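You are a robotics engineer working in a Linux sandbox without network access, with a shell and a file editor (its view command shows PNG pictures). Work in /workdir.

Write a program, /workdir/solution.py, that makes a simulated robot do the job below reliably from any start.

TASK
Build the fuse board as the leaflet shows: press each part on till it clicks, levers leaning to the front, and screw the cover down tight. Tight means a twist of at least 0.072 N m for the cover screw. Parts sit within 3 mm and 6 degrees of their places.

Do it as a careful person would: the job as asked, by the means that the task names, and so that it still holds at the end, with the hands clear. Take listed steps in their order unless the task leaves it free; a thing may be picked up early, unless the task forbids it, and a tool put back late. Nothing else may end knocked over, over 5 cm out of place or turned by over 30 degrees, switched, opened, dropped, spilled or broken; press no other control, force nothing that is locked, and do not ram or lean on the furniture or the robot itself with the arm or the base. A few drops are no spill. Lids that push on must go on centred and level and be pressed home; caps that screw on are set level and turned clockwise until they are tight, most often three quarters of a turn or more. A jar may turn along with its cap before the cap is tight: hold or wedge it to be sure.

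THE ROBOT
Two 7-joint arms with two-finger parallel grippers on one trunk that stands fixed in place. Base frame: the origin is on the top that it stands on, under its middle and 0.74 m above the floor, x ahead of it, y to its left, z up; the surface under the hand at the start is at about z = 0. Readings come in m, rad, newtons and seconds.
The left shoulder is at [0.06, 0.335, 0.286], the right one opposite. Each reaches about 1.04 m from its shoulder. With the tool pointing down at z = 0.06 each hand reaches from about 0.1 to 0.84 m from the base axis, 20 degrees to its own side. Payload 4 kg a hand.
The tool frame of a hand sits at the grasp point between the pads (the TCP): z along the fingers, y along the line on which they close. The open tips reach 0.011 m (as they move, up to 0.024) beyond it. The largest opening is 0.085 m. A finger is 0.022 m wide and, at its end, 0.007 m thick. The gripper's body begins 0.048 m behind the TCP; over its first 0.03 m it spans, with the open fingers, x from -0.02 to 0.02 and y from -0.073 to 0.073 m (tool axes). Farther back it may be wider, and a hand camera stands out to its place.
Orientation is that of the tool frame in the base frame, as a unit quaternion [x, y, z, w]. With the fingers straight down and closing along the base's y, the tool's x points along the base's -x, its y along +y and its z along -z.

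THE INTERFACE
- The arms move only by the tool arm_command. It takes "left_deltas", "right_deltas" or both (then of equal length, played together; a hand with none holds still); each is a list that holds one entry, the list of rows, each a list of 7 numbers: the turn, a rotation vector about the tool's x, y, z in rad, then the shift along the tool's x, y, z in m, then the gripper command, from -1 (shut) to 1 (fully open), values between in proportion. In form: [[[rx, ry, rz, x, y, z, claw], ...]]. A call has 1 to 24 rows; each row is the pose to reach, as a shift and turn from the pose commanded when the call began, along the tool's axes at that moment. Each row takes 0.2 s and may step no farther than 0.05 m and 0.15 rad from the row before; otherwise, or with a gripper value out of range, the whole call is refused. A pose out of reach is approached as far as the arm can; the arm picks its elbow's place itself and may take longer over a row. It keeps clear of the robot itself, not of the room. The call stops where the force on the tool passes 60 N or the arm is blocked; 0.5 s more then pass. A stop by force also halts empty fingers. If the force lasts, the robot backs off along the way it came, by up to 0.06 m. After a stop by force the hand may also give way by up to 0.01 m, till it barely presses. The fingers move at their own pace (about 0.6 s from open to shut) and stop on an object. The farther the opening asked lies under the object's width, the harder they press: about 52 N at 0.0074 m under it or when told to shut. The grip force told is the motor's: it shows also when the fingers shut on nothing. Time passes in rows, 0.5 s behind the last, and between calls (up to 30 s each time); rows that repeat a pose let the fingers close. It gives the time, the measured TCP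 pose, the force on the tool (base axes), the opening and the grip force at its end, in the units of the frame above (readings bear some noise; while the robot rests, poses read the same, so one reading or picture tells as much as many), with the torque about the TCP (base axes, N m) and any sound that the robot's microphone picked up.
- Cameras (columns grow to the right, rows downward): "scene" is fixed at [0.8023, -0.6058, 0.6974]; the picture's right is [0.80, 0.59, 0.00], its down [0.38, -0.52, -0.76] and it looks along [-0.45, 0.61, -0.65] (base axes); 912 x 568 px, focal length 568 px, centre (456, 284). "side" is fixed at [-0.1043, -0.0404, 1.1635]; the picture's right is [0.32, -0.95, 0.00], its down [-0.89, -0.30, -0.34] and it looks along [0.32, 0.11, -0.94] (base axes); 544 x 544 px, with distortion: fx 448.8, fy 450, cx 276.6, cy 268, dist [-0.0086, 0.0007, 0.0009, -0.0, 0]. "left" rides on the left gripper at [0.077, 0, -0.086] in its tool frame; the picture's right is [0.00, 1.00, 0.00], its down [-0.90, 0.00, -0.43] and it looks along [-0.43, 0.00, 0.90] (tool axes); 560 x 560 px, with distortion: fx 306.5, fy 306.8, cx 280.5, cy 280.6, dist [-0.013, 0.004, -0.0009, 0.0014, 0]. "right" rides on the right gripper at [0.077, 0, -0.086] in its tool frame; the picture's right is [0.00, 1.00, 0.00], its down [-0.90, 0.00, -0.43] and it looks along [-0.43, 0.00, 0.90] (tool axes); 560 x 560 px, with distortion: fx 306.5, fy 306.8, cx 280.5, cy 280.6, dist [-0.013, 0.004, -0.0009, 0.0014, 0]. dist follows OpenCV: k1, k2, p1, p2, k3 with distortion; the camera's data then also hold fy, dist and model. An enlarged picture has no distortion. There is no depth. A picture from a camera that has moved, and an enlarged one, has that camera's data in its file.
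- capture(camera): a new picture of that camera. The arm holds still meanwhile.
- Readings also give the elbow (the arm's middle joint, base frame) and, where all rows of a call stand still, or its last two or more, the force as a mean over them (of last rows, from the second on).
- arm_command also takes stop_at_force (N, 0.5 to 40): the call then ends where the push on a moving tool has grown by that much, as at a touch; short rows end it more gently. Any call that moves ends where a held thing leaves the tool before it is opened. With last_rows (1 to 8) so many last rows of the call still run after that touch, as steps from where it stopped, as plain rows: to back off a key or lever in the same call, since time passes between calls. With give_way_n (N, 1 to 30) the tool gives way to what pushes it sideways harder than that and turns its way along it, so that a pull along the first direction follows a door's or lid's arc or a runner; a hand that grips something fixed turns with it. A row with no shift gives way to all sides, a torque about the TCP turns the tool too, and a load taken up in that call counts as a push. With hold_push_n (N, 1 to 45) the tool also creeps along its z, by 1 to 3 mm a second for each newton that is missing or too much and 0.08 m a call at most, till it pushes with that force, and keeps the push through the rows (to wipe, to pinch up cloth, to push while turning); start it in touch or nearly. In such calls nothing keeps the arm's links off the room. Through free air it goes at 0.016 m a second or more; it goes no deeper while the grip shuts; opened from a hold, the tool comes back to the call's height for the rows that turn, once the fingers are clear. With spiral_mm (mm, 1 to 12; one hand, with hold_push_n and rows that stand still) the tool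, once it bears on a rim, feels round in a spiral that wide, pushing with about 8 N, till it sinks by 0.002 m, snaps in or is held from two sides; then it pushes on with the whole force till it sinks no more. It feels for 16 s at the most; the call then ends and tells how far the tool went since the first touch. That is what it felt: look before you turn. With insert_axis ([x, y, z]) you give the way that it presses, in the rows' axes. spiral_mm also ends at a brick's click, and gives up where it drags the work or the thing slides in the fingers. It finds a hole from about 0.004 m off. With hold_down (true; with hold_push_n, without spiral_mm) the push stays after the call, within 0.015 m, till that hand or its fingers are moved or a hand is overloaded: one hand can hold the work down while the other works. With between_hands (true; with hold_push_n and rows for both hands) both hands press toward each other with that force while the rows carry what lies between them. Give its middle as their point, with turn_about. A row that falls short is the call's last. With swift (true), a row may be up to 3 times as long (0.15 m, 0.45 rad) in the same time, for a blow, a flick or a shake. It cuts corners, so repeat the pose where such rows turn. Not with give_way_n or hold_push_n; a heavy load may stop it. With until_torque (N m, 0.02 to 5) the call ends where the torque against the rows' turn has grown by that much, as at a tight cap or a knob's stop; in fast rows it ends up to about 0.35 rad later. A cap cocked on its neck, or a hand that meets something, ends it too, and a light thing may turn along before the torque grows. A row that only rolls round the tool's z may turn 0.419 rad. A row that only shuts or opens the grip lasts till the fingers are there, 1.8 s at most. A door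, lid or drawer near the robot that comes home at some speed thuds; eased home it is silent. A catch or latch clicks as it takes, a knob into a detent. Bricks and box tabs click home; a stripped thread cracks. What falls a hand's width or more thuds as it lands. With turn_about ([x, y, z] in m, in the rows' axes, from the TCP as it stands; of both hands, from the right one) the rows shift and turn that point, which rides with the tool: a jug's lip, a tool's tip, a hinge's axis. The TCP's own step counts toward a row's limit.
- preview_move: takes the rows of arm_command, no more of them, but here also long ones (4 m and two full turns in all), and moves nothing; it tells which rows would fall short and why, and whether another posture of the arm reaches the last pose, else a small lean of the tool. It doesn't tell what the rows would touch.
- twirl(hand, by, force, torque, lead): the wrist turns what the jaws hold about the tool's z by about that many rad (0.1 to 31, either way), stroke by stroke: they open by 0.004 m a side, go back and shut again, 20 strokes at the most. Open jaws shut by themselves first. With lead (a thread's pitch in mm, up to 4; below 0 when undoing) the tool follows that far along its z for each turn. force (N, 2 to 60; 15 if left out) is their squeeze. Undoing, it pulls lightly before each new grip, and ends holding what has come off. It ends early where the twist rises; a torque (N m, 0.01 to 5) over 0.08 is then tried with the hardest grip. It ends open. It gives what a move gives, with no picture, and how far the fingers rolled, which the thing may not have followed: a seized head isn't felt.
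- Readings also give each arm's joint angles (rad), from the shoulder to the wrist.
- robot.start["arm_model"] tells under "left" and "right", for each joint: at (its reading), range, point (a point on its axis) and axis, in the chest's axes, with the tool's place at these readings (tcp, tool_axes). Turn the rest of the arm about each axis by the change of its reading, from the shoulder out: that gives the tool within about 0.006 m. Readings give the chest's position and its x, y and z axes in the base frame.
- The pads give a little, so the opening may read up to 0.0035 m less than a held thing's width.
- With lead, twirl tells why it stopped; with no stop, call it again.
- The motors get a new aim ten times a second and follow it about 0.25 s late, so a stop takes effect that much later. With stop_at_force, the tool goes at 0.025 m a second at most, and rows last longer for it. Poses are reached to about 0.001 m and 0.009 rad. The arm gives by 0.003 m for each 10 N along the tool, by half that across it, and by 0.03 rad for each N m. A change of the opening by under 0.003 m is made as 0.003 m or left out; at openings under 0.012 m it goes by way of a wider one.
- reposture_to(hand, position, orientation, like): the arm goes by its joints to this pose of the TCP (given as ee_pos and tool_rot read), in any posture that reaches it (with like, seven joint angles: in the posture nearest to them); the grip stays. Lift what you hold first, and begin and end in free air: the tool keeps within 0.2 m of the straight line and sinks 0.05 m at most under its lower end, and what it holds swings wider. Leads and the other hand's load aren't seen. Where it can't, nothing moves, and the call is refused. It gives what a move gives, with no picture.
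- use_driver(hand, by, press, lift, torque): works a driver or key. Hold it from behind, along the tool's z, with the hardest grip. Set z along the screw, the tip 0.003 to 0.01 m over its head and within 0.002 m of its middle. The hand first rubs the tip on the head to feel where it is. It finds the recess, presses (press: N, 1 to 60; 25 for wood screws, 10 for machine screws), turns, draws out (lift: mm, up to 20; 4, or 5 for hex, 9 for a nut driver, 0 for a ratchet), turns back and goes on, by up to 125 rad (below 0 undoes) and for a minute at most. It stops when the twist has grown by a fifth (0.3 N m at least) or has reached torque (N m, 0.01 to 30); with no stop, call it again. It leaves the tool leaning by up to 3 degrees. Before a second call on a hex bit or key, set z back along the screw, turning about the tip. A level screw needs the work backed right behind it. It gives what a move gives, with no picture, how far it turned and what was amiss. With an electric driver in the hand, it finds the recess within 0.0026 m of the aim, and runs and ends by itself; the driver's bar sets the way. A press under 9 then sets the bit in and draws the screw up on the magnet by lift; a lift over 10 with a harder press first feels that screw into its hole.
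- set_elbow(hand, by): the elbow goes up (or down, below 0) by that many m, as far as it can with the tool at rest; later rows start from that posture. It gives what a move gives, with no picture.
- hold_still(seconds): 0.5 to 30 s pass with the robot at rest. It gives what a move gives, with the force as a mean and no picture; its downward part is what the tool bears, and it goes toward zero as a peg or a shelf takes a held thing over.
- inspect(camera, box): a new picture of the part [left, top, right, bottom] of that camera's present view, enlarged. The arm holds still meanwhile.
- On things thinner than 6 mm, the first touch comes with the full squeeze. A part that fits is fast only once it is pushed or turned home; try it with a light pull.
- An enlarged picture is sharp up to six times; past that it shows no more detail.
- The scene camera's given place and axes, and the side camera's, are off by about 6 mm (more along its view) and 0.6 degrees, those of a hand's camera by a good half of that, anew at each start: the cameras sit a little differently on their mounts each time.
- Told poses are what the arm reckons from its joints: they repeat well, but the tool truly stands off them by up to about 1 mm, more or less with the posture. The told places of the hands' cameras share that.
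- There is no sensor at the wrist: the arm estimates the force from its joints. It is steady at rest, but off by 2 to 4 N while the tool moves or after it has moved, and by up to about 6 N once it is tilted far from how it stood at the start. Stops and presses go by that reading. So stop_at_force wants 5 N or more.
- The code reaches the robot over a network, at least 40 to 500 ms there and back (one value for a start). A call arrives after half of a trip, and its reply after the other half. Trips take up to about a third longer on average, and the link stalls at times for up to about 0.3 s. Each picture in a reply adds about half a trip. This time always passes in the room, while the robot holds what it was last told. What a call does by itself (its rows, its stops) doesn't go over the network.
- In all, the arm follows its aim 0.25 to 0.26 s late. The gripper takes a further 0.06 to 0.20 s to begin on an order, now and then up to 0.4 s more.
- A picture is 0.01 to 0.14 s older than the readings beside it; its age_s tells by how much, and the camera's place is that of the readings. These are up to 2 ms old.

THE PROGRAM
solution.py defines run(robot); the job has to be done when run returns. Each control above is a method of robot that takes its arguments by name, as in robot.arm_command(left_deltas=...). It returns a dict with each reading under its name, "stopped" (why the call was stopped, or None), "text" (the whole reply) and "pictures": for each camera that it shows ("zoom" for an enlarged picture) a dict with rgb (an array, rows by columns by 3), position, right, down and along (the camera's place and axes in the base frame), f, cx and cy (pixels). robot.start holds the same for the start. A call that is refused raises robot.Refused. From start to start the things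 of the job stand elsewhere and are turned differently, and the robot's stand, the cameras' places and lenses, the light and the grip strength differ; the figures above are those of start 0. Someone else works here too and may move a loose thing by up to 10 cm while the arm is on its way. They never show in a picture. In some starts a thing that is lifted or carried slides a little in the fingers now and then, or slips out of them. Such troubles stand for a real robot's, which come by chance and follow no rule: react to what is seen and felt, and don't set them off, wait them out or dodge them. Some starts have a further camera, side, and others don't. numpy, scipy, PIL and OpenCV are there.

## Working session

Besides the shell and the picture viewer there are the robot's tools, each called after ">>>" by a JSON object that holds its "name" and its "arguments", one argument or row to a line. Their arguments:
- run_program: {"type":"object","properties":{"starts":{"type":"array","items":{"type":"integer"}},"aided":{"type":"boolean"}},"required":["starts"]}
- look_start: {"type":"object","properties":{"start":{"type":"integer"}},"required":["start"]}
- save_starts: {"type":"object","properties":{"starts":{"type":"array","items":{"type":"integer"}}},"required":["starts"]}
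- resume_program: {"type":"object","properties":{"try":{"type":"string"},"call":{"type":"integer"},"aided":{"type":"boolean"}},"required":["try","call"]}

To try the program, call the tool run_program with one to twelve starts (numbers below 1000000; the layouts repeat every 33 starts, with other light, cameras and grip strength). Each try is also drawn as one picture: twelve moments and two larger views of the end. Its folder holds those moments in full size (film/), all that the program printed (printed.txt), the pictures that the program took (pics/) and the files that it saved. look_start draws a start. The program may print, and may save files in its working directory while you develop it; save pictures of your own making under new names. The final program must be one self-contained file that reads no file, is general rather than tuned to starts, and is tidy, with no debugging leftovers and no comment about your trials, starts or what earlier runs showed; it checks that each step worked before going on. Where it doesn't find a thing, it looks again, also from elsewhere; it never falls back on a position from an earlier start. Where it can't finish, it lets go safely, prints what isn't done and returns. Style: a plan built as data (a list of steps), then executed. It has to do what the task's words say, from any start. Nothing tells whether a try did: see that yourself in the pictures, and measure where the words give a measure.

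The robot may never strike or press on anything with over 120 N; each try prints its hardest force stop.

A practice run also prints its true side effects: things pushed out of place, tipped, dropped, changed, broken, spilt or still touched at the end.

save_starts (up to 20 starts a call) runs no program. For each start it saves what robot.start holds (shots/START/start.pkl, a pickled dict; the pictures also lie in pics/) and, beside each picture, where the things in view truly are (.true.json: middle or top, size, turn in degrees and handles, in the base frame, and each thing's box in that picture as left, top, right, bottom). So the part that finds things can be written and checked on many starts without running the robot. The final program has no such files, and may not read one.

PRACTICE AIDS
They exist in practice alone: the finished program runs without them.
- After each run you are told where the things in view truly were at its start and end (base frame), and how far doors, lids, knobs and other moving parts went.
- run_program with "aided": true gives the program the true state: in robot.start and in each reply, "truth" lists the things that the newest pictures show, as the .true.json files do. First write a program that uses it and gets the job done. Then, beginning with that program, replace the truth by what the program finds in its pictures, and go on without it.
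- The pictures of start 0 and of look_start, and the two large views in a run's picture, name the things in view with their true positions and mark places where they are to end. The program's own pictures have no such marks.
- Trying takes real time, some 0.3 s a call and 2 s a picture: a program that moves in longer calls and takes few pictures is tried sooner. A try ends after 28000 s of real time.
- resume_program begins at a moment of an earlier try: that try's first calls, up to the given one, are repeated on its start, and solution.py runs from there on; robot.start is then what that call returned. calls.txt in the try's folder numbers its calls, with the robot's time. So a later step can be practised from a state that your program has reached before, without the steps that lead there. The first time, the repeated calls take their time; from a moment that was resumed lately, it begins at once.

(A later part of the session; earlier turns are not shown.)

```bash
cd /workdir; cat src/g_planner.py
```

```text
# ---------------------------------------------------------------- planning

HOVER = 0.06                        # how far above a grip the hand arrives and leaves
STANDOFF = 0.075                    # the same, along the tool, where two hands meet
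SNUG, ROOMY = 1.0 * MM, 18 * MM
SETBACK = 1.0                       # what it costs to go again where things went wrong
DETOUR = 2.5                        # what it costs to change the grip on the way
SLACK = 7                           # mm by which the fingers open to let go in a tight place
MEETING_ROOM = np.array([[0.28, -0.2, 0.16], [0.5, 0.2, 0.36]])


@dataclass
class Berth:
    """Where a thing is to go."""
    poses: list                     # any of these will do
    way: np.ndarray                 # the offsets from it by which the thing comes, from the top down
    lean: float                     # how far the tool may lean there
    roll: float = 0.0               # how far the thing has to be turned there; one that isn't turned is let go
    spares: list = ()               # poses to fall back on where the thing doesn't sit in the hand quite as planned

    def path(self, at, grip):
        """The tool's poses as it brings the thing to one of the berth's."""
        rolled = [at @ turn(-Z * angle) @ grip.pose for angle in np.arange(0.25, self.roll + 0.25, 0.25)]
        return np.array([*through([pose(offset) @ at @ grip.pose for offset in (*self.way, np.zeros(3))]), *rolled])


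@dataclass
class Meeting:
    pose: np.ndarray                # of the thing, in the air
    grip: Grip                      # of the hand that takes it


def through(corners, step=0.012):
    return np.concatenate([corners[:1], *(line(A, B, step) for A, B in itertools.pairwise(corners))])


def from_above(tool):
    """Whether the fingers point down enough, and shut level enough, to work on the bench."""
    return tool[2, 2] < -0.4 and abs(tool[2, 1]) < 0.4


def workable(rest, grip):
    """Whether a grip suits a thing that lies on the bench in a certain way."""
    return from_above(tool := rest @ grip.pose) and gripper_shape(grip.width).lowest(tool) > 0


def resting_grip(thing, grip):
    """Whether a thing in a grip can be set down in one of the ways in which it usually lies."""
    return any(from_above(rest @ grip.pose) for rest in thing.rests)


def descent(tool):
    return through([raised(tool, HOVER), tool])


def advance(tool):
    return through([tool @ shift(z=-STANDOFF), tool])


def sweep(chain, knots):
    """The tool's poses, half a row apart, as the joints go evenly from knot to knot and pause at each."""
    poses, shares = [], np.linspace(0, 1, 60)
    for a, b in itertools.pairwise(knots):
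        dense = chain.tool(a + shares[:, None] * (b - a))
        shifts = np.linalg.norm(np.diff(dense[:, :3, 3], axis=0), axis=1) / ROW_SHIFT
        turns = np.linalg.norm(np.diff(dense[:, :3, :3], axis=0), axis=(1, 2)) / math.sqrt(2) / ROW_TURN
        progress = np.cumsum([0, *np.maximum(shifts, turns) + 1e-9])
        even = np.interp(np.linspace(0, progress[-1], 2 * math.ceil(progress[-1]) + 1)[1:], progress, shares)
        poses += list(chain.tool(a + np.append(even, [1, 1])[:, None] * (b - a)))
    return np.array(poses)


def straight(corners):
    """The same along straight lines."""
    poses = []
    for A, B in itertools.pairwise(corners):
        count = 2 * len(line(A, B, ROW_SHIFT, ROW_TURN))
        poses += [between(A, B, min(1, (i + 1) / count)) for i in range(count + 2)]
    return np.array(poses)


class Planner:
    """Knows what stands where, and finds grips, places and routes that touch nothing."""

    def __init__(self, arms, box, things, fixtures):
        self.arms, self.box, self.things, self.fixtures = arms, box, things, fixtures
        self.floor = 0.0            # the hands stay above it
        self.bench = None           # the sides of an area that is known to be bench
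        self.care = 1.0             # the share of the usual distances that is kept; less where nothing else will do
        self.padding = PADDING      # round the other arm, for routes
        self.random = np.random.default_rng(0)

    def other(self, arm):
        return self.arms[1 - self.arms.index(arm)]

    def bodies(self, *without):
        return self.fixtures + [(thing.bulk or thing.shape, thing.pose) for thing in self.things
                                if thing.pose is not None and thing not in without and not (thing.nest and thing.nest[0] in without)]

    def room(self, shape, poses, bodies, limit):
        return np.minimum(shape.clearance(poses, bodies, limit), shape.lowest(poses) - self.floor)

    @staticmethod
    def links_clear(arm, postures, bodies, room):
        """Whether the links keep clear of the bodies, and the hand and wrist of their own arm."""
        foot, (upper, frames), fore, wrist = arm.links(postures)
        gaps = [shape.clearance(at, bodies, room) for shape, at in ((upper, frames), fore, wrist)] + [wrist[0].lowest(wrist[1])]
        for shape, at in (wrist, (gripper_shape(60), arm.chain.tool(postures))):
            gaps += [shape.clearance(at, [foot], room), shape.clearance(np.linalg.inv(frames) @ at, [(upper, np.eye(4))], room)]
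        return np.min(gaps) >= room

    def stance(self, arm, path, bodies, easy=False):
        """Postures in which the arm can go along a short path, or None. Easy ones are well away from the joints' ends."""
        postures, costs = (values[0] for values in arm.chain.postures(path[:1]))
        for k in np.argsort(costs)[:1 if easy else 5]:
            if np.isfinite(costs[k]) and (along := arm.chain.follow(arm.chain.settle(postures[k], path[0]), path)) is not None:
                if arm.chain.room(along).min() > 0.3 * easy and self.links_clear(arm, along[[0, -1]], bodies, 20 * MM * self.care):
                    return along
        return None

    def reaches(self, arm, path, *without, busy=(), easy=False):
        """Whether an arm can go along a short path, with the other one parked or where it is busy."""
        other = self.other(arm)
        busy = busy or other.links(other.parked, PADDING)
        return gripper_shape(60).clearance(path[[0, -1]], busy, ROOMY).min() > 10 * MM * self.care \
            and self.stance(arm, path, self.bodies(*without) + busy, easy) is not None

    @staticmethod
    def ranked(arm, tools, costs):
        """The reachable ones of many tool poses as (cost, index), the easiest first."""
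        if not len(tools):
            return []
        costs = costs + arm.chain.postures(tools)[1].min(1) + 2.5 * (1 + tools[:, 2, 2])
        for T, cost in arm.shunned:
            costs[(np.abs(tools - T)[:, :2, 3].max(1) < 0.03) & (np.abs(tools - T)[:, :3, :3].max((1, 2)) < 0.3)] += cost
        return [(costs[k], k) for k in np.argsort(costs) if np.isfinite(costs[k])]

    # ------------------------------------------------------------ taking and setting down

    def fits(self, arm, thing, at, grip):
        """What it costs, for want of room or of strength, to take or leave a thing at a pose; infinite where it can't be done."""
        tool, bodies = at @ grip.pose, self.bodies(thing)
        wide, shut, path = gripper_shape(grip.ready), gripper_shape(grip.width), descent(tool)
        doubt = 2 * SNUG if grip is arm.grip and not thing.small else 0        # of a grip that has been measured
        if min(shut.lowest(tool), wide.lowest(tool), wide.clearance(path, [(thing.shape, at)], 2 * SNUG).min() + doubt) < SNUG:
            return math.inf
        room = min(wide.clearance(path, bodies, ROOMY).min(), shut.clearance(tool[None], bodies, ROOMY).min())
        if room < SNUG * (1 if thing.small else 2.5 * self.care) or not self.reaches(arm, path, thing):
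            return math.inf
        return 0.6 * (1 - room / ROOMY) ** 2 + arm.chain.burden(tool, thing.mass)

    def everyway(self, thing):
        """All (arm, grip, cost) that there are for a thing."""
        return [(arm, grip, grip.cost) for arm in self.arms for grip in thing.grips]

    def holds(self, thing, at, choices):
        """Those of the (arm, grip, cost) that can take a thing at a pose, about the best first."""
        queue = []
        for arm in self.arms:
            own = [(grip, cost) for who, grip, cost in choices if who is arm and from_above(at @ grip.pose)]
            tools = at @ np.array([grip.pose for grip, _ in own]).reshape(-1, 4, 4)
            queue += [(cost, id(arm), k, False, arm, own[k][0]) for cost, k in self.ranked(arm, tools, [cost for _, cost in own])]
        while queue:
            queue.sort()
            cost, *order, checked, arm, grip = queue.pop(0)
            if checked:
                yield arm, grip, cost
            elif np.isfinite(extra := self.fits(arm, thing, at, grip)):
                queue.append((cost + extra, *order, True, arm, grip))

    def docking(self, arm, thing, grip, berth):
        """The cost of bringing a thing in a grip to its berth, and the pose it then has; None where it can't be done."""
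        targets = np.array([T for T in berth.poses if (T @ grip.pose)[2, 2] < -math.cos(berth.lean)]).reshape(-1, 4, 4)
        bodies = self.bodies(thing)
        for cost, k in self.ranked(arm, targets @ grip.pose, 0.0):
            tool, path = targets[k] @ grip.pose, berth.path(targets[k], grip)
            if self.room(gripper_shape(grip.width), path, bodies, SNUG).min() < SNUG:
                continue
            if not berth.roll and self.room(gripper_shape(grip.width + SLACK), descent(tool), bodies, SNUG).min() < SNUG:
                continue
            if self.reaches(arm, path, thing, easy=berth.roll > 0):
                return cost + 5 * (1 + tool[2, 2]), targets[k]
        return None

    def finishers(self, thing, berth):
        """All (arm, grip, cost) with which a thing can go to its berth."""
        return [(arm, grip, grip.cost + found[0]) for arm in self.arms for grip in thing.grips
                if (found := self.docking(arm, thing, grip, berth))]

    def spots(self, thing, rest):
        """Free poses on the bench, as an array."""
        near = self.bodies(thing) + [arm.links(arm.q)[0] for arm in self.arms]
        places = grid(*(np.arange(low, high, 0.035) for low, high in BENCH.T), [0])
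        places = places[(places[:, :2] @ self.bench[:, :2].T + self.bench[:, 2]).max(1) < 0]
        places = places[np.min([shape.distance(apply(inv(T), places + 0.01 * Z)) for shape, T in near], axis=0) > 0.04]
        poses = np.array([pose(place) @ spun @ rest for place in places for spun in ROUND[::2]]).reshape(-1, 4, 4)
        corners = grid(*zip(thing.shape.low, thing.shape.high)) @ poses[:, :2, :3].transpose(0, 2, 1) + poses[:, None, :2, 3]
        return poses[(corners @ self.bench[:, :2].T + self.bench[:, 2]).max((1, 2)) < 0]

    def stopover(self, arm, thing, grip, takers, reserved=()):
        """A free pose on the bench, outside reserved room, at which an arm can leave a thing for one of the takers; or None."""
        poses, costs, bodies = [], [], [*self.bodies(thing), *reserved]
        for rest in thing.rests:
            able = sorted((t for t in takers if workable(rest, t[1])), key=lambda t: t[2] + 2.5 * (rest @ t[1].pose)[2, 2])
            if able and workable(rest, grip):
                poses += list(spots := self.spots(thing, rest))
                costs += list(np.min([who.chain.postures(spots @ theirs.pose)[1].min(1) + cost for taker in self.arms
                                      for who, theirs, cost in [t for t in able if t[0] is taker][:2]], axis=0))
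        poses = np.array(poses).reshape(-1, 4, 4)
        costs = np.add(costs, 1.5 * np.linalg.norm(poses[:, :2, 3] - thing.pose[:2, 3], axis=1))
        free = (poses[k] for _, k in self.ranked(arm, poses @ grip.pose, costs)
                if thing.shape.clearance(poses[k:k + 1], bodies, 0.025)[0] >= 0.025)
        return next((at for at in itertools.islice(free, 150)
                     if self.fits(arm, thing, at, grip) < 0.1 and next(self.holds(thing, at, takers), None)), None)

    def clearings(self, arm):
        """Poses of the tool, just above the bench, with room all round for what it holds; first the place that it came from."""
        thing, hand, bodies = arm.load, gripper_shape(FULL_OPENING), self.bodies(arm.load)
        tips = gripper_shape(arm.grip.width)
        places = self.spots(thing, UPRIGHT)
        if thing.seen:
            origin = apply(thing.seen.pose, thing.shape.middle) * (1, 1, 0)
            if np.linalg.norm(thing.middle[:2] - origin[:2]) < 0.03:
                yield raised(arm.pose, 3 * MM - tips.lowest(arm.pose))
            places = np.concatenate([places, pose(origin) @ np.array([turn(Z * yaw_of(thing.seen.pose)) @ spun for spun in ROUND[::6]])])
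        tools = raised(places @ turn(X * math.pi), tips.high[2] + 3 * MM)
        ranks = self.ranked(arm, tools, 3 * np.linalg.norm(tools[:, :2, 3] - arm.pose[:2, 3], axis=1))
        for margin, (_, k) in itertools.product((0.04, 0.008), ranks):
            load = tools[k] @ inv(arm.grip.pose)
            load = raised(load, -thing.shape.lowest(load))
            if min(2 * hand.clearance(tools[k:k + 1], bodies, margin)[0], thing.shape.clearance(load[None], bodies, margin)[0]) >= margin:
                if self.reaches(arm, descent(tools[k]), thing):
                    yield tools[k]

    def passers(self, thing, finishers):
        """All (arm, grip, cost) with which a thing can be set down for one of the finishers; failing those, handed to one."""
        rests = [rest for rest in thing.rests if any(workable(rest, grip) for _, grip, _ in finishers)]
        return [hold for hold in self.everyway(thing) if any(workable(rest, hold[1]) for rest in rests)] \
            or [(arm, grip, cost) for arm, grip, cost in self.everyway(thing)
                if any(who is not arm and self.compatible(grip, theirs, 4 * SNUG) for who, theirs, _ in finishers)]

    @staticmethod
    def compatible(one, two, room):
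        """Whether each of two hands can come to its grip on a thing, and leave it, while the other one holds."""
        gaps = (gripper_shape(moving.ready).clearance(advance(moving.pose), [(gripper_shape(still.width), still.pose)], room)
                for moving, still in ((one, two), (two, one)))
        return all(along.min() >= room for along in gaps)

    def meeting(self, giver, thing, grip, takers):
        """How the other arm can take a thing over in the air in one of the takers' grips; or None."""
        taker, hand = self.other(giver), gripper_shape(grip.ready)
        options = [(theirs, cost) for who, theirs, cost in sorted(takers, key=lambda t: t[2])
                   if who is taker and self.compatible(grip, theirs, 4 * SNUG)][:4]
        if thing.small or not options:
            return None
        count, bodies = 1500, self.bodies(thing)
        poses = np.tile(np.eye(4), (count, 1, 1))
        poses[:, :3, :3], poses[:, :3, 3] = Rotation.random(count, self.random).as_matrix(), self.random.uniform(*MEETING_ROOM, (count, 3))
        poses = poses @ pose(-thing.shape.middle)
        poses = poses[(poses @ grip.pose)[:, 2, 2] < -0.1]
        costs = giver.chain.postures(poses @ grip.pose)[1].min(1) + 2.5 * (poses @ grip.pose)[:, 2, 2] + 3 * poses[:, 2, 3]
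        costs += self.box.shape.beyond(apply(inv(self.box.pose), poses[:, :3, 3] * (1, 1, 0))) < 0.04
        ranks = sorted((cost, k, i) for i, (theirs, own) in enumerate(options)
                       for cost, k in self.ranked(taker, poses @ theirs.pose, costs + own))
        for _, k, i in ranks[:60]:
            theirs = options[i][0]
            leaving, coming = advance(poses[k] @ grip.pose)[::-1], advance(poses[k] @ theirs.pose)
            if min(self.room(shape, at, bodies, 0.04).min() for shape, at in
                   ((hand, leaving), (gripper_shape(theirs.ready), coming), (thing.shape, poses[k:k + 1]))) < 0.04:
                continue
            if (along := self.stance(giver, leaving, bodies + [(gripper_shape(theirs.width), coming[-1])])) is not None:
                if self.stance(taker, coming, bodies + giver.links(along[0], PADDING) + [(hand, leaving[0])]) is not None:
                    return Meeting(poses[k], theirs)
        return None

    def first_holds(self, thing, finishers):
        """Arms and grips to take a thing with, the best first: those that can finish, or pass it on to one that can."""
        direct = list(itertools.islice(self.holds(thing, thing.pose, finishers), 4))
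        every = (self.holds(thing, thing.pose, [(arm, grip, grip.cost + DETOUR) for grip in thing.grips]) for arm in self.arms)
        hopeless = []
        for arm, grip, cost in heapq.merge(*(itertools.islice(holds, 6) for holds in every), key=lambda hold: hold[2]):
            while direct and direct[0][2] < cost + DETOUR / 2:
                yield direct.pop(0)[:2]
            if self.meeting(arm, thing, grip, finishers) or self.stopover(arm, thing, grip, finishers) is not None:
                yield arm, grip
            else:
                hopeless.append((arm, grip))
        yield from [hold[:2] for hold in direct] + hopeless

    def blockers(self, thing):
        """Loose parts that keep the hands from a thing, alone or with a second one; each with the room that a hand needs there."""
        parts = [other for other in self.things
                 if other.loose and other.part and not other.small and other is not thing and other.pose is not None]
        near = sorted(parts, key=lambda other: np.linalg.norm(other.middle - thing.middle) - other.shape.radius)[:4]
        for gone in (*itertools.combinations(near, 1), *itertools.permutations(near, 2)):
            without = copy(self)
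            without.things = [kept for kept in self.things if kept not in gone]
            for _, grip, _ in itertools.islice(without.holds(thing, thing.pose, self.everyway(thing)), 1):
                yield gone[0], [(gripper_shape(FULL_OPENING), thing.pose @ grip.pose)]

    # ------------------------------------------------------------ routes

    def route(self, arm, goal, then=()):
        """Rows that take the tool to goal in a posture from which it can go on along then; or None."""
        chain, hand = arm.chain, gripper_shape(round(max(arm.opening, arm.claw)))
        moving = [(hand, np.eye(4))] + ([(arm.load.shape, inv(arm.grip.pose))] if arm.load else [])
        bodies = self.bodies(arm.load) + self.other(arm).bodies(self.padding)
        postures, costs = (values[0] for values in chain.postures(goal[None]))
        order = np.argsort(costs + 0.04 * ((postures - arm.q) ** 2).sum(1))
        ends = (chain.settle(postures[k], goal) for k in order if np.isfinite(costs[k]))
        ends = list(itertools.islice((end for end in ends if chain.follow(end, np.array([goal, *then])) is not None), 3))

        def above(T, level):
            """The pose, if any, straight above T at which all that moves is as high as level."""
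            short = level - min(shape.lowest(T @ at) for shape, at in moving)
            return [raised(T, short)] if short > 0.01 else []

        def lifted(q, level, aside=(0, 0)):
            for T in above(chain.tool(q), level):
                along = chain.follow(q, line(chain.tool(q), shift(*aside) @ T, 0.04))
                yield q - 0.3 * np.eye(7)[1] * chain.signs if along is None else along[-1]

        def candidates():
            for level in (0.0, 0.13, 0.2, 0.3, 0.44):
                yield straight([arm.pose, *above(arm.pose, level), *above(goal, level), goal])
                for end in ends:
                    yield sweep(chain, [arm.q, *lifted(arm.q, level), *lifted(end, level), end])
            for end in ends * 20:
                first, last = (lifted(q, self.random.uniform(0.1, 0.35), self.random.normal(0, 0.06, 2)) for q in (arm.q, end))
                detour = [(arm.q + end + arm.parked) / 3 + self.random.normal(0, 0.4, 7)][:self.random.integers(2)]
                yield sweep(chain, [arm.q, *first, *detour, *last, end])

        def crowding(path):
            """A cost for passing close to things; infinite where it is too close."""
            rooms = np.min([self.room(shape, path @ at, bodies, ROOMY) for shape, at in moving], axis=0)
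            wanted = np.minimum(*(min(room, 4 * MM) - 2 * MM + 0.2 * np.linalg.norm((path - T)[:, :3] * (0.05, 0.05, 0.05, 1), axis=(1, 2))
                                  for T, room in ((arm.pose, rooms[0]), (goal, max(rooms[-1], 0)))))
            if np.any(rooms < np.minimum(wanted, wanted / 2).clip(max=6 * MM)):
                return math.inf
            return 3 * (np.minimum(wanted, ROOMY) - rooms).max().clip(0) / ROOMY

        best, least = None, math.inf
        for tried, path in enumerate(candidates()):
            if least < costs.min() + 0.5 + 0.05 * tried:
                break
            cost = 0.003 * len(path) + crowding(path)
            if cost < least and (along := chain.follow(arm.q, np.array([*path, *then]))) is not None:
                if (cost := cost + chain.strain(along[len(path) - 1])) < least and self.links_clear(arm, along[1::2], bodies, 8 * MM):
                    best, least = path[1::2], cost
        return best
```

```bash
cd /workdir; cat src/e_things.py src/c_shapes_robot.py
```

```text
# ---------------------------------------------------------------- the things, how they lie and how they can be held

UPRIGHT = np.eye(4)
HALF_TURN = turn(Z * math.pi)
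ROUND = [turn(Z * angle * DEG) for angle in range(0, 360, 15)]


@dataclass
class Grip:
    pose: np.ndarray                # the tool in the frame of the thing
    width: int                      # mm between the pads when they hold
    ready: int                      # mm between them before and after
    cost: float


@dataclass(eq=False)
class Thing:
    name: str
    shape: Shape
    rests: list                     # the ways in which it usually lies on the bench
    grips: list = field(default_factory=list)
    tumbles: list = ()              # the ways in which it may lie after a fall
    badge: str = None               # the colour that tells it from its likes
    bulk: Shape = None              # what to keep clear of, where that is more than its shape
    mass: float = 0.0               # kg, where it matters
    pose: np.ndarray = None
    loose: bool = True
    part: bool = True               # of the fuse board, so that it needn't stay where it is
    seen: Sighting = None           # how it was last found on the bench
    home: np.ndarray = None         # where it lay when it was first picked up
    nest: tuple = None              # the thing in which it stands, and its pose in that
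    sockets: tuple = ()             # poses in which it stands if it falls into a hole, or into its place

    @cached_property
    def templates(self):
        return [Template(self.shape, rest, self.badge) for rest in (*self.rests, *self.tumbles)]

    def template_at(self, at):
        """The template for the way up and the height that the thing has at a pose, or None."""
        alike = (template for template in self.templates if at[2, :3] @ template.rest[2, :3] > 0.9)
        return min(alike, key=lambda template: abs(at[2, 3] - template.rest[2, 3]), default=None)

    def reversed(self, at):
        """A pose with front and back swapped."""
        return at @ pose(self.shape.middle) @ HALF_TURN @ pose(-self.shape.middle)

    @property
    def small(self):
        return self.shape.radius < SMALL

    @property
    def middle(self):
        return apply(self.pose, self.shape.middle)


def grips(tip, closing, approach, leans, width, spare, cost=0.0):
    """Grips whose fingertips reach down to tip (mm), leaning both ways about the closing axis, the camera on either side."""
    found = []
    for lean, k in itertools.product(sorted({*leans, *(-lean for lean in leans)}), (1, -1)):
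        z = spin(closing, lean * DEG) @ approach
        aside = z - (z @ approach) * approach
        place = tip + 12 * aside - 9.5 * np.linalg.norm(aside) * approach - fingertip(width) * z
        found.append(Grip(pose(place * MM, np.column_stack([np.cross(k * closing, z), k * closing, z])),
                          width, width + spare, cost + (lean / 50) ** 2))
    return found


def lying(shape, axis, degrees):
    """The pose of a shape that is tipped about an axis and lies on the bench, its middle over the origin."""
    tipped = turn(axis * degrees * DEG) @ pose(-shape.middle)
    return raised(tipped, -shape.lowest(tipped))


def module(name, colour):
    shape, width = module_shape(colour), SLOTS[colour][1]
    nose = [grip for x in (0, -6, 6) for grip in grips((x, 0, 52.5), Y, -Z, range(0, 91, 15), 45, 15, abs(x) / 20)]
    sides = [grip for approach in spin(X, np.arange(8) * 45 * DEG) @ Z
             for grip in grips((0, 0, 36) + 5 * approach, X, approach, (0,), width * PITCH, 15, 1.5)]
    ends = [grip for y in (-35, 35) for k in (-1, 1) for grip in grips((k * (shape.high[0] / MM - 4), y, 25), Z, k * X, (0,), 50, 15, 2.5)]
    flat, endwise = ([lying(shape, axis, k * 90) for k in (-1, 1)] for axis in (Y, X))
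    rests, tumbles = ([UPRIGHT, *flat], endwise) if width > 1 else ([UPRIGHT], flat + endwise)
    return Thing(name, shape, rests, nose + sides + ends, tumbles, colour)


def bar(name, colour):
    shape = bar_shape(colour)
    brass = [grip for x in (0, -8, 8, -16, 16) for grip in grips((x, 0, 18.3), Y, -Z, (0, 15), 9, 20, abs(x) / 30)]
    side = [grip for x in (-28, 28) for k in (-1, 1) for grip in grips((x, -5.5 * k, 12.2), Z, -k * Y, (0, 20, 40), 25, 20)]
    base = [grip for x in (-26, 26) for grip in grips((x, 0, 11), Y, Z, (0, 20), 16, 18, 1)]
    return Thing(name, shape, [lying(shape, X, 90)], brass + side + base, [UPRIGHT, lying(shape, X, 180)], colour)


def busbar():
    shape = busbar_shape()
    top = [grip for x in (0, -18, 18) for grip in grips((x, -9.85, 11), Y, -Z, (0, 15, 30, 42, 53, 62), 10, 10, abs(x) / 20)]
    edge = [grip for x in (-36, 36) for grip in grips((x, -12.5, 9.5), Z, -Y, (0, 20), 19, 16, 1)]
    under = [grip for x in (-36, 36) for grip in grips((x, -9.85, 6.5), Y, Z, (0, 20), 10, 10, 1)]
    return Thing("busbar", shape, [UPRIGHT], top + edge + under, [lying(shape, X, 90), lying(shape, X, 180)])


def cover():
    rim = [grip for x in (0, -20, 20) for grip in grips((x, RAIL_Y, 39), Y, -Z, range(0, 61, 15), 56, 18, abs(x) / 20)]
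    return Thing("cover", cover_shape(), [UPRIGHT], rim, mass=0.42)


def screw(name, holder, x):
    """It goes in held by its head. After a fall it is first stood on its tip; one that stands on its head is laid down for that."""
    shape = screw_shape()
    head = [replace(grip, pose=spun @ grip.pose) for spun in ROUND[:12] for grip in grips((0, 0, 14), Y, -Z, (0, 15, 30, 45), 9, 13)]
    raising = [grip for spare in (13, 5) for grip in grips((-2.5, 0, 18), Y, -X, (55, 65), 9, spare, -spare / 13) if grip.pose[2, 2] < 0]
    laying = [grip for grip in grips((-1.5, 0, 4), Y, -X, (35, 45, 55), 5, 13, 4) if grip.pose[2, 2] > 0]
    shifting = grips((-1.8, 0, 14), Y, -X, (0, 25), 9, 6, 2) + grips((-0.5, 0, 11), Z, -X, (0, 25), 20, 8, 3)
    ways_up = UPRIGHT, lying(shape, -Y, 83), lying(shape, X, 180)
    poses = [raised(way_up, height * MM) for height in (0, HOLDER_TOP, COVER_TOP) for way_up in ways_up]
    return Thing(name, shape, poses[:2], head + raising + laying + shifting, poses[2:], nest=(holder, shift(x * MM, 0, 6 * MM)))


def driver():
    across = [replace(grip, pose=turn(Z * roll * DEG) @ grip.pose) for roll in (0, -10, 10, -20, 20)
              for grip in grips((abs(roll) / 4 - 8, 0, 116), Y, -X, (0, 20, 40), 26, 11, abs(roll) / 25)]
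    behind = grips((0, 0, 148), Y, -Z, (0,), 33, 22)
    rest = shift(z=11.5 * MM) @ turn(-Y * 86 * DEG) @ shift(z=-102 * MM)
    return Thing("screwdriver", driver_shape(), [rest], across + behind, part=False)


# ---------------------------------------------------------------- the robot's own shape, in mm

CAMERA = np.array([0.077, 0, -0.086])
FULL_OPENING = 85


def fingertip(opening):
    """How far the fingertips reach beyond the tool's origin at an opening."""
    return math.sqrt(57.5 ** 2 - (opening / 2 - 5.7) ** 2) - 33


@cache
def gripper_shape(opening):
    tip, half = fingertip(opening), opening / 2
    solids = [block("", both(20), both(37), (-85, -48)), rod("", 0, 0, 39, (-150, -80), 8),
              block("", (-58, -30), both(22), (-118, -83)), block("", (30, 96), both(22), (-116, -88)),
              block("", (0, 86), both(46), (-182, -142))]
    for k in (-1, 1):
        solids += [hull("", block("", both(11), (k * half, k * (half + 7)), (tip - 37.5, tip - 2)),
                        block("", both(9), (k * half, k * (half + 7)), (tip - 2, tip))),
                   hull("", block("", both(7.5), (k * (half + 6), k * (half + 13.5)), (tip - 9, tip - 6)),
                        block("", both(7.5), (k * (half + 6), k * (half + 15.5)), (tip - 40, tip - 38))),
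                   hull("", block("", both(15), (k * (half + 6), k * (half + 36)), (tip - 50, tip - 38)),
                        block("", both(16), (k * 30, k * (62 + 11 * opening / FULL_OPENING)), (-80, -64))),
                   hull("", block("", both(19.5), (k * (half + 2), k * (half + 22)), (tip - 52, tip - 40)),
                        block("", both(19.5), (k * 8, k * 25), (-70, -60)))]
    return Shape(solids)


def mast_shapes():
    """The camera mast that stands between the arms."""
    return [Shape([rod("", 0, 0, (53, 53, 45), (0, 45, 85), 12)]),
            Shape([block("", (-110, 66), both(31), (70, 112)), hull("", rod("", -25, 0, 24, (100,), 8), rod("", -190, 0, 24, (1100,), 8))])]


def link_shapes(chain, padding):
    """The foot, upper arm, forearm and wrist of an arm that stands upright."""
    x, y, heights = *chain.points[3, :2] / MM, chain.points[:, 2] / MM
    spans = ((52, 0, heights[1] + 48), (56, heights[1] + 48, heights[3] + 48), (52, heights[3] - 48, heights[5] + 38),
             (44, heights[5] - 38, heights[6]))
    return [Shape([rod("", x, y, radius + padding, (low, high), 8)]) for radius, low, high in spans]
```

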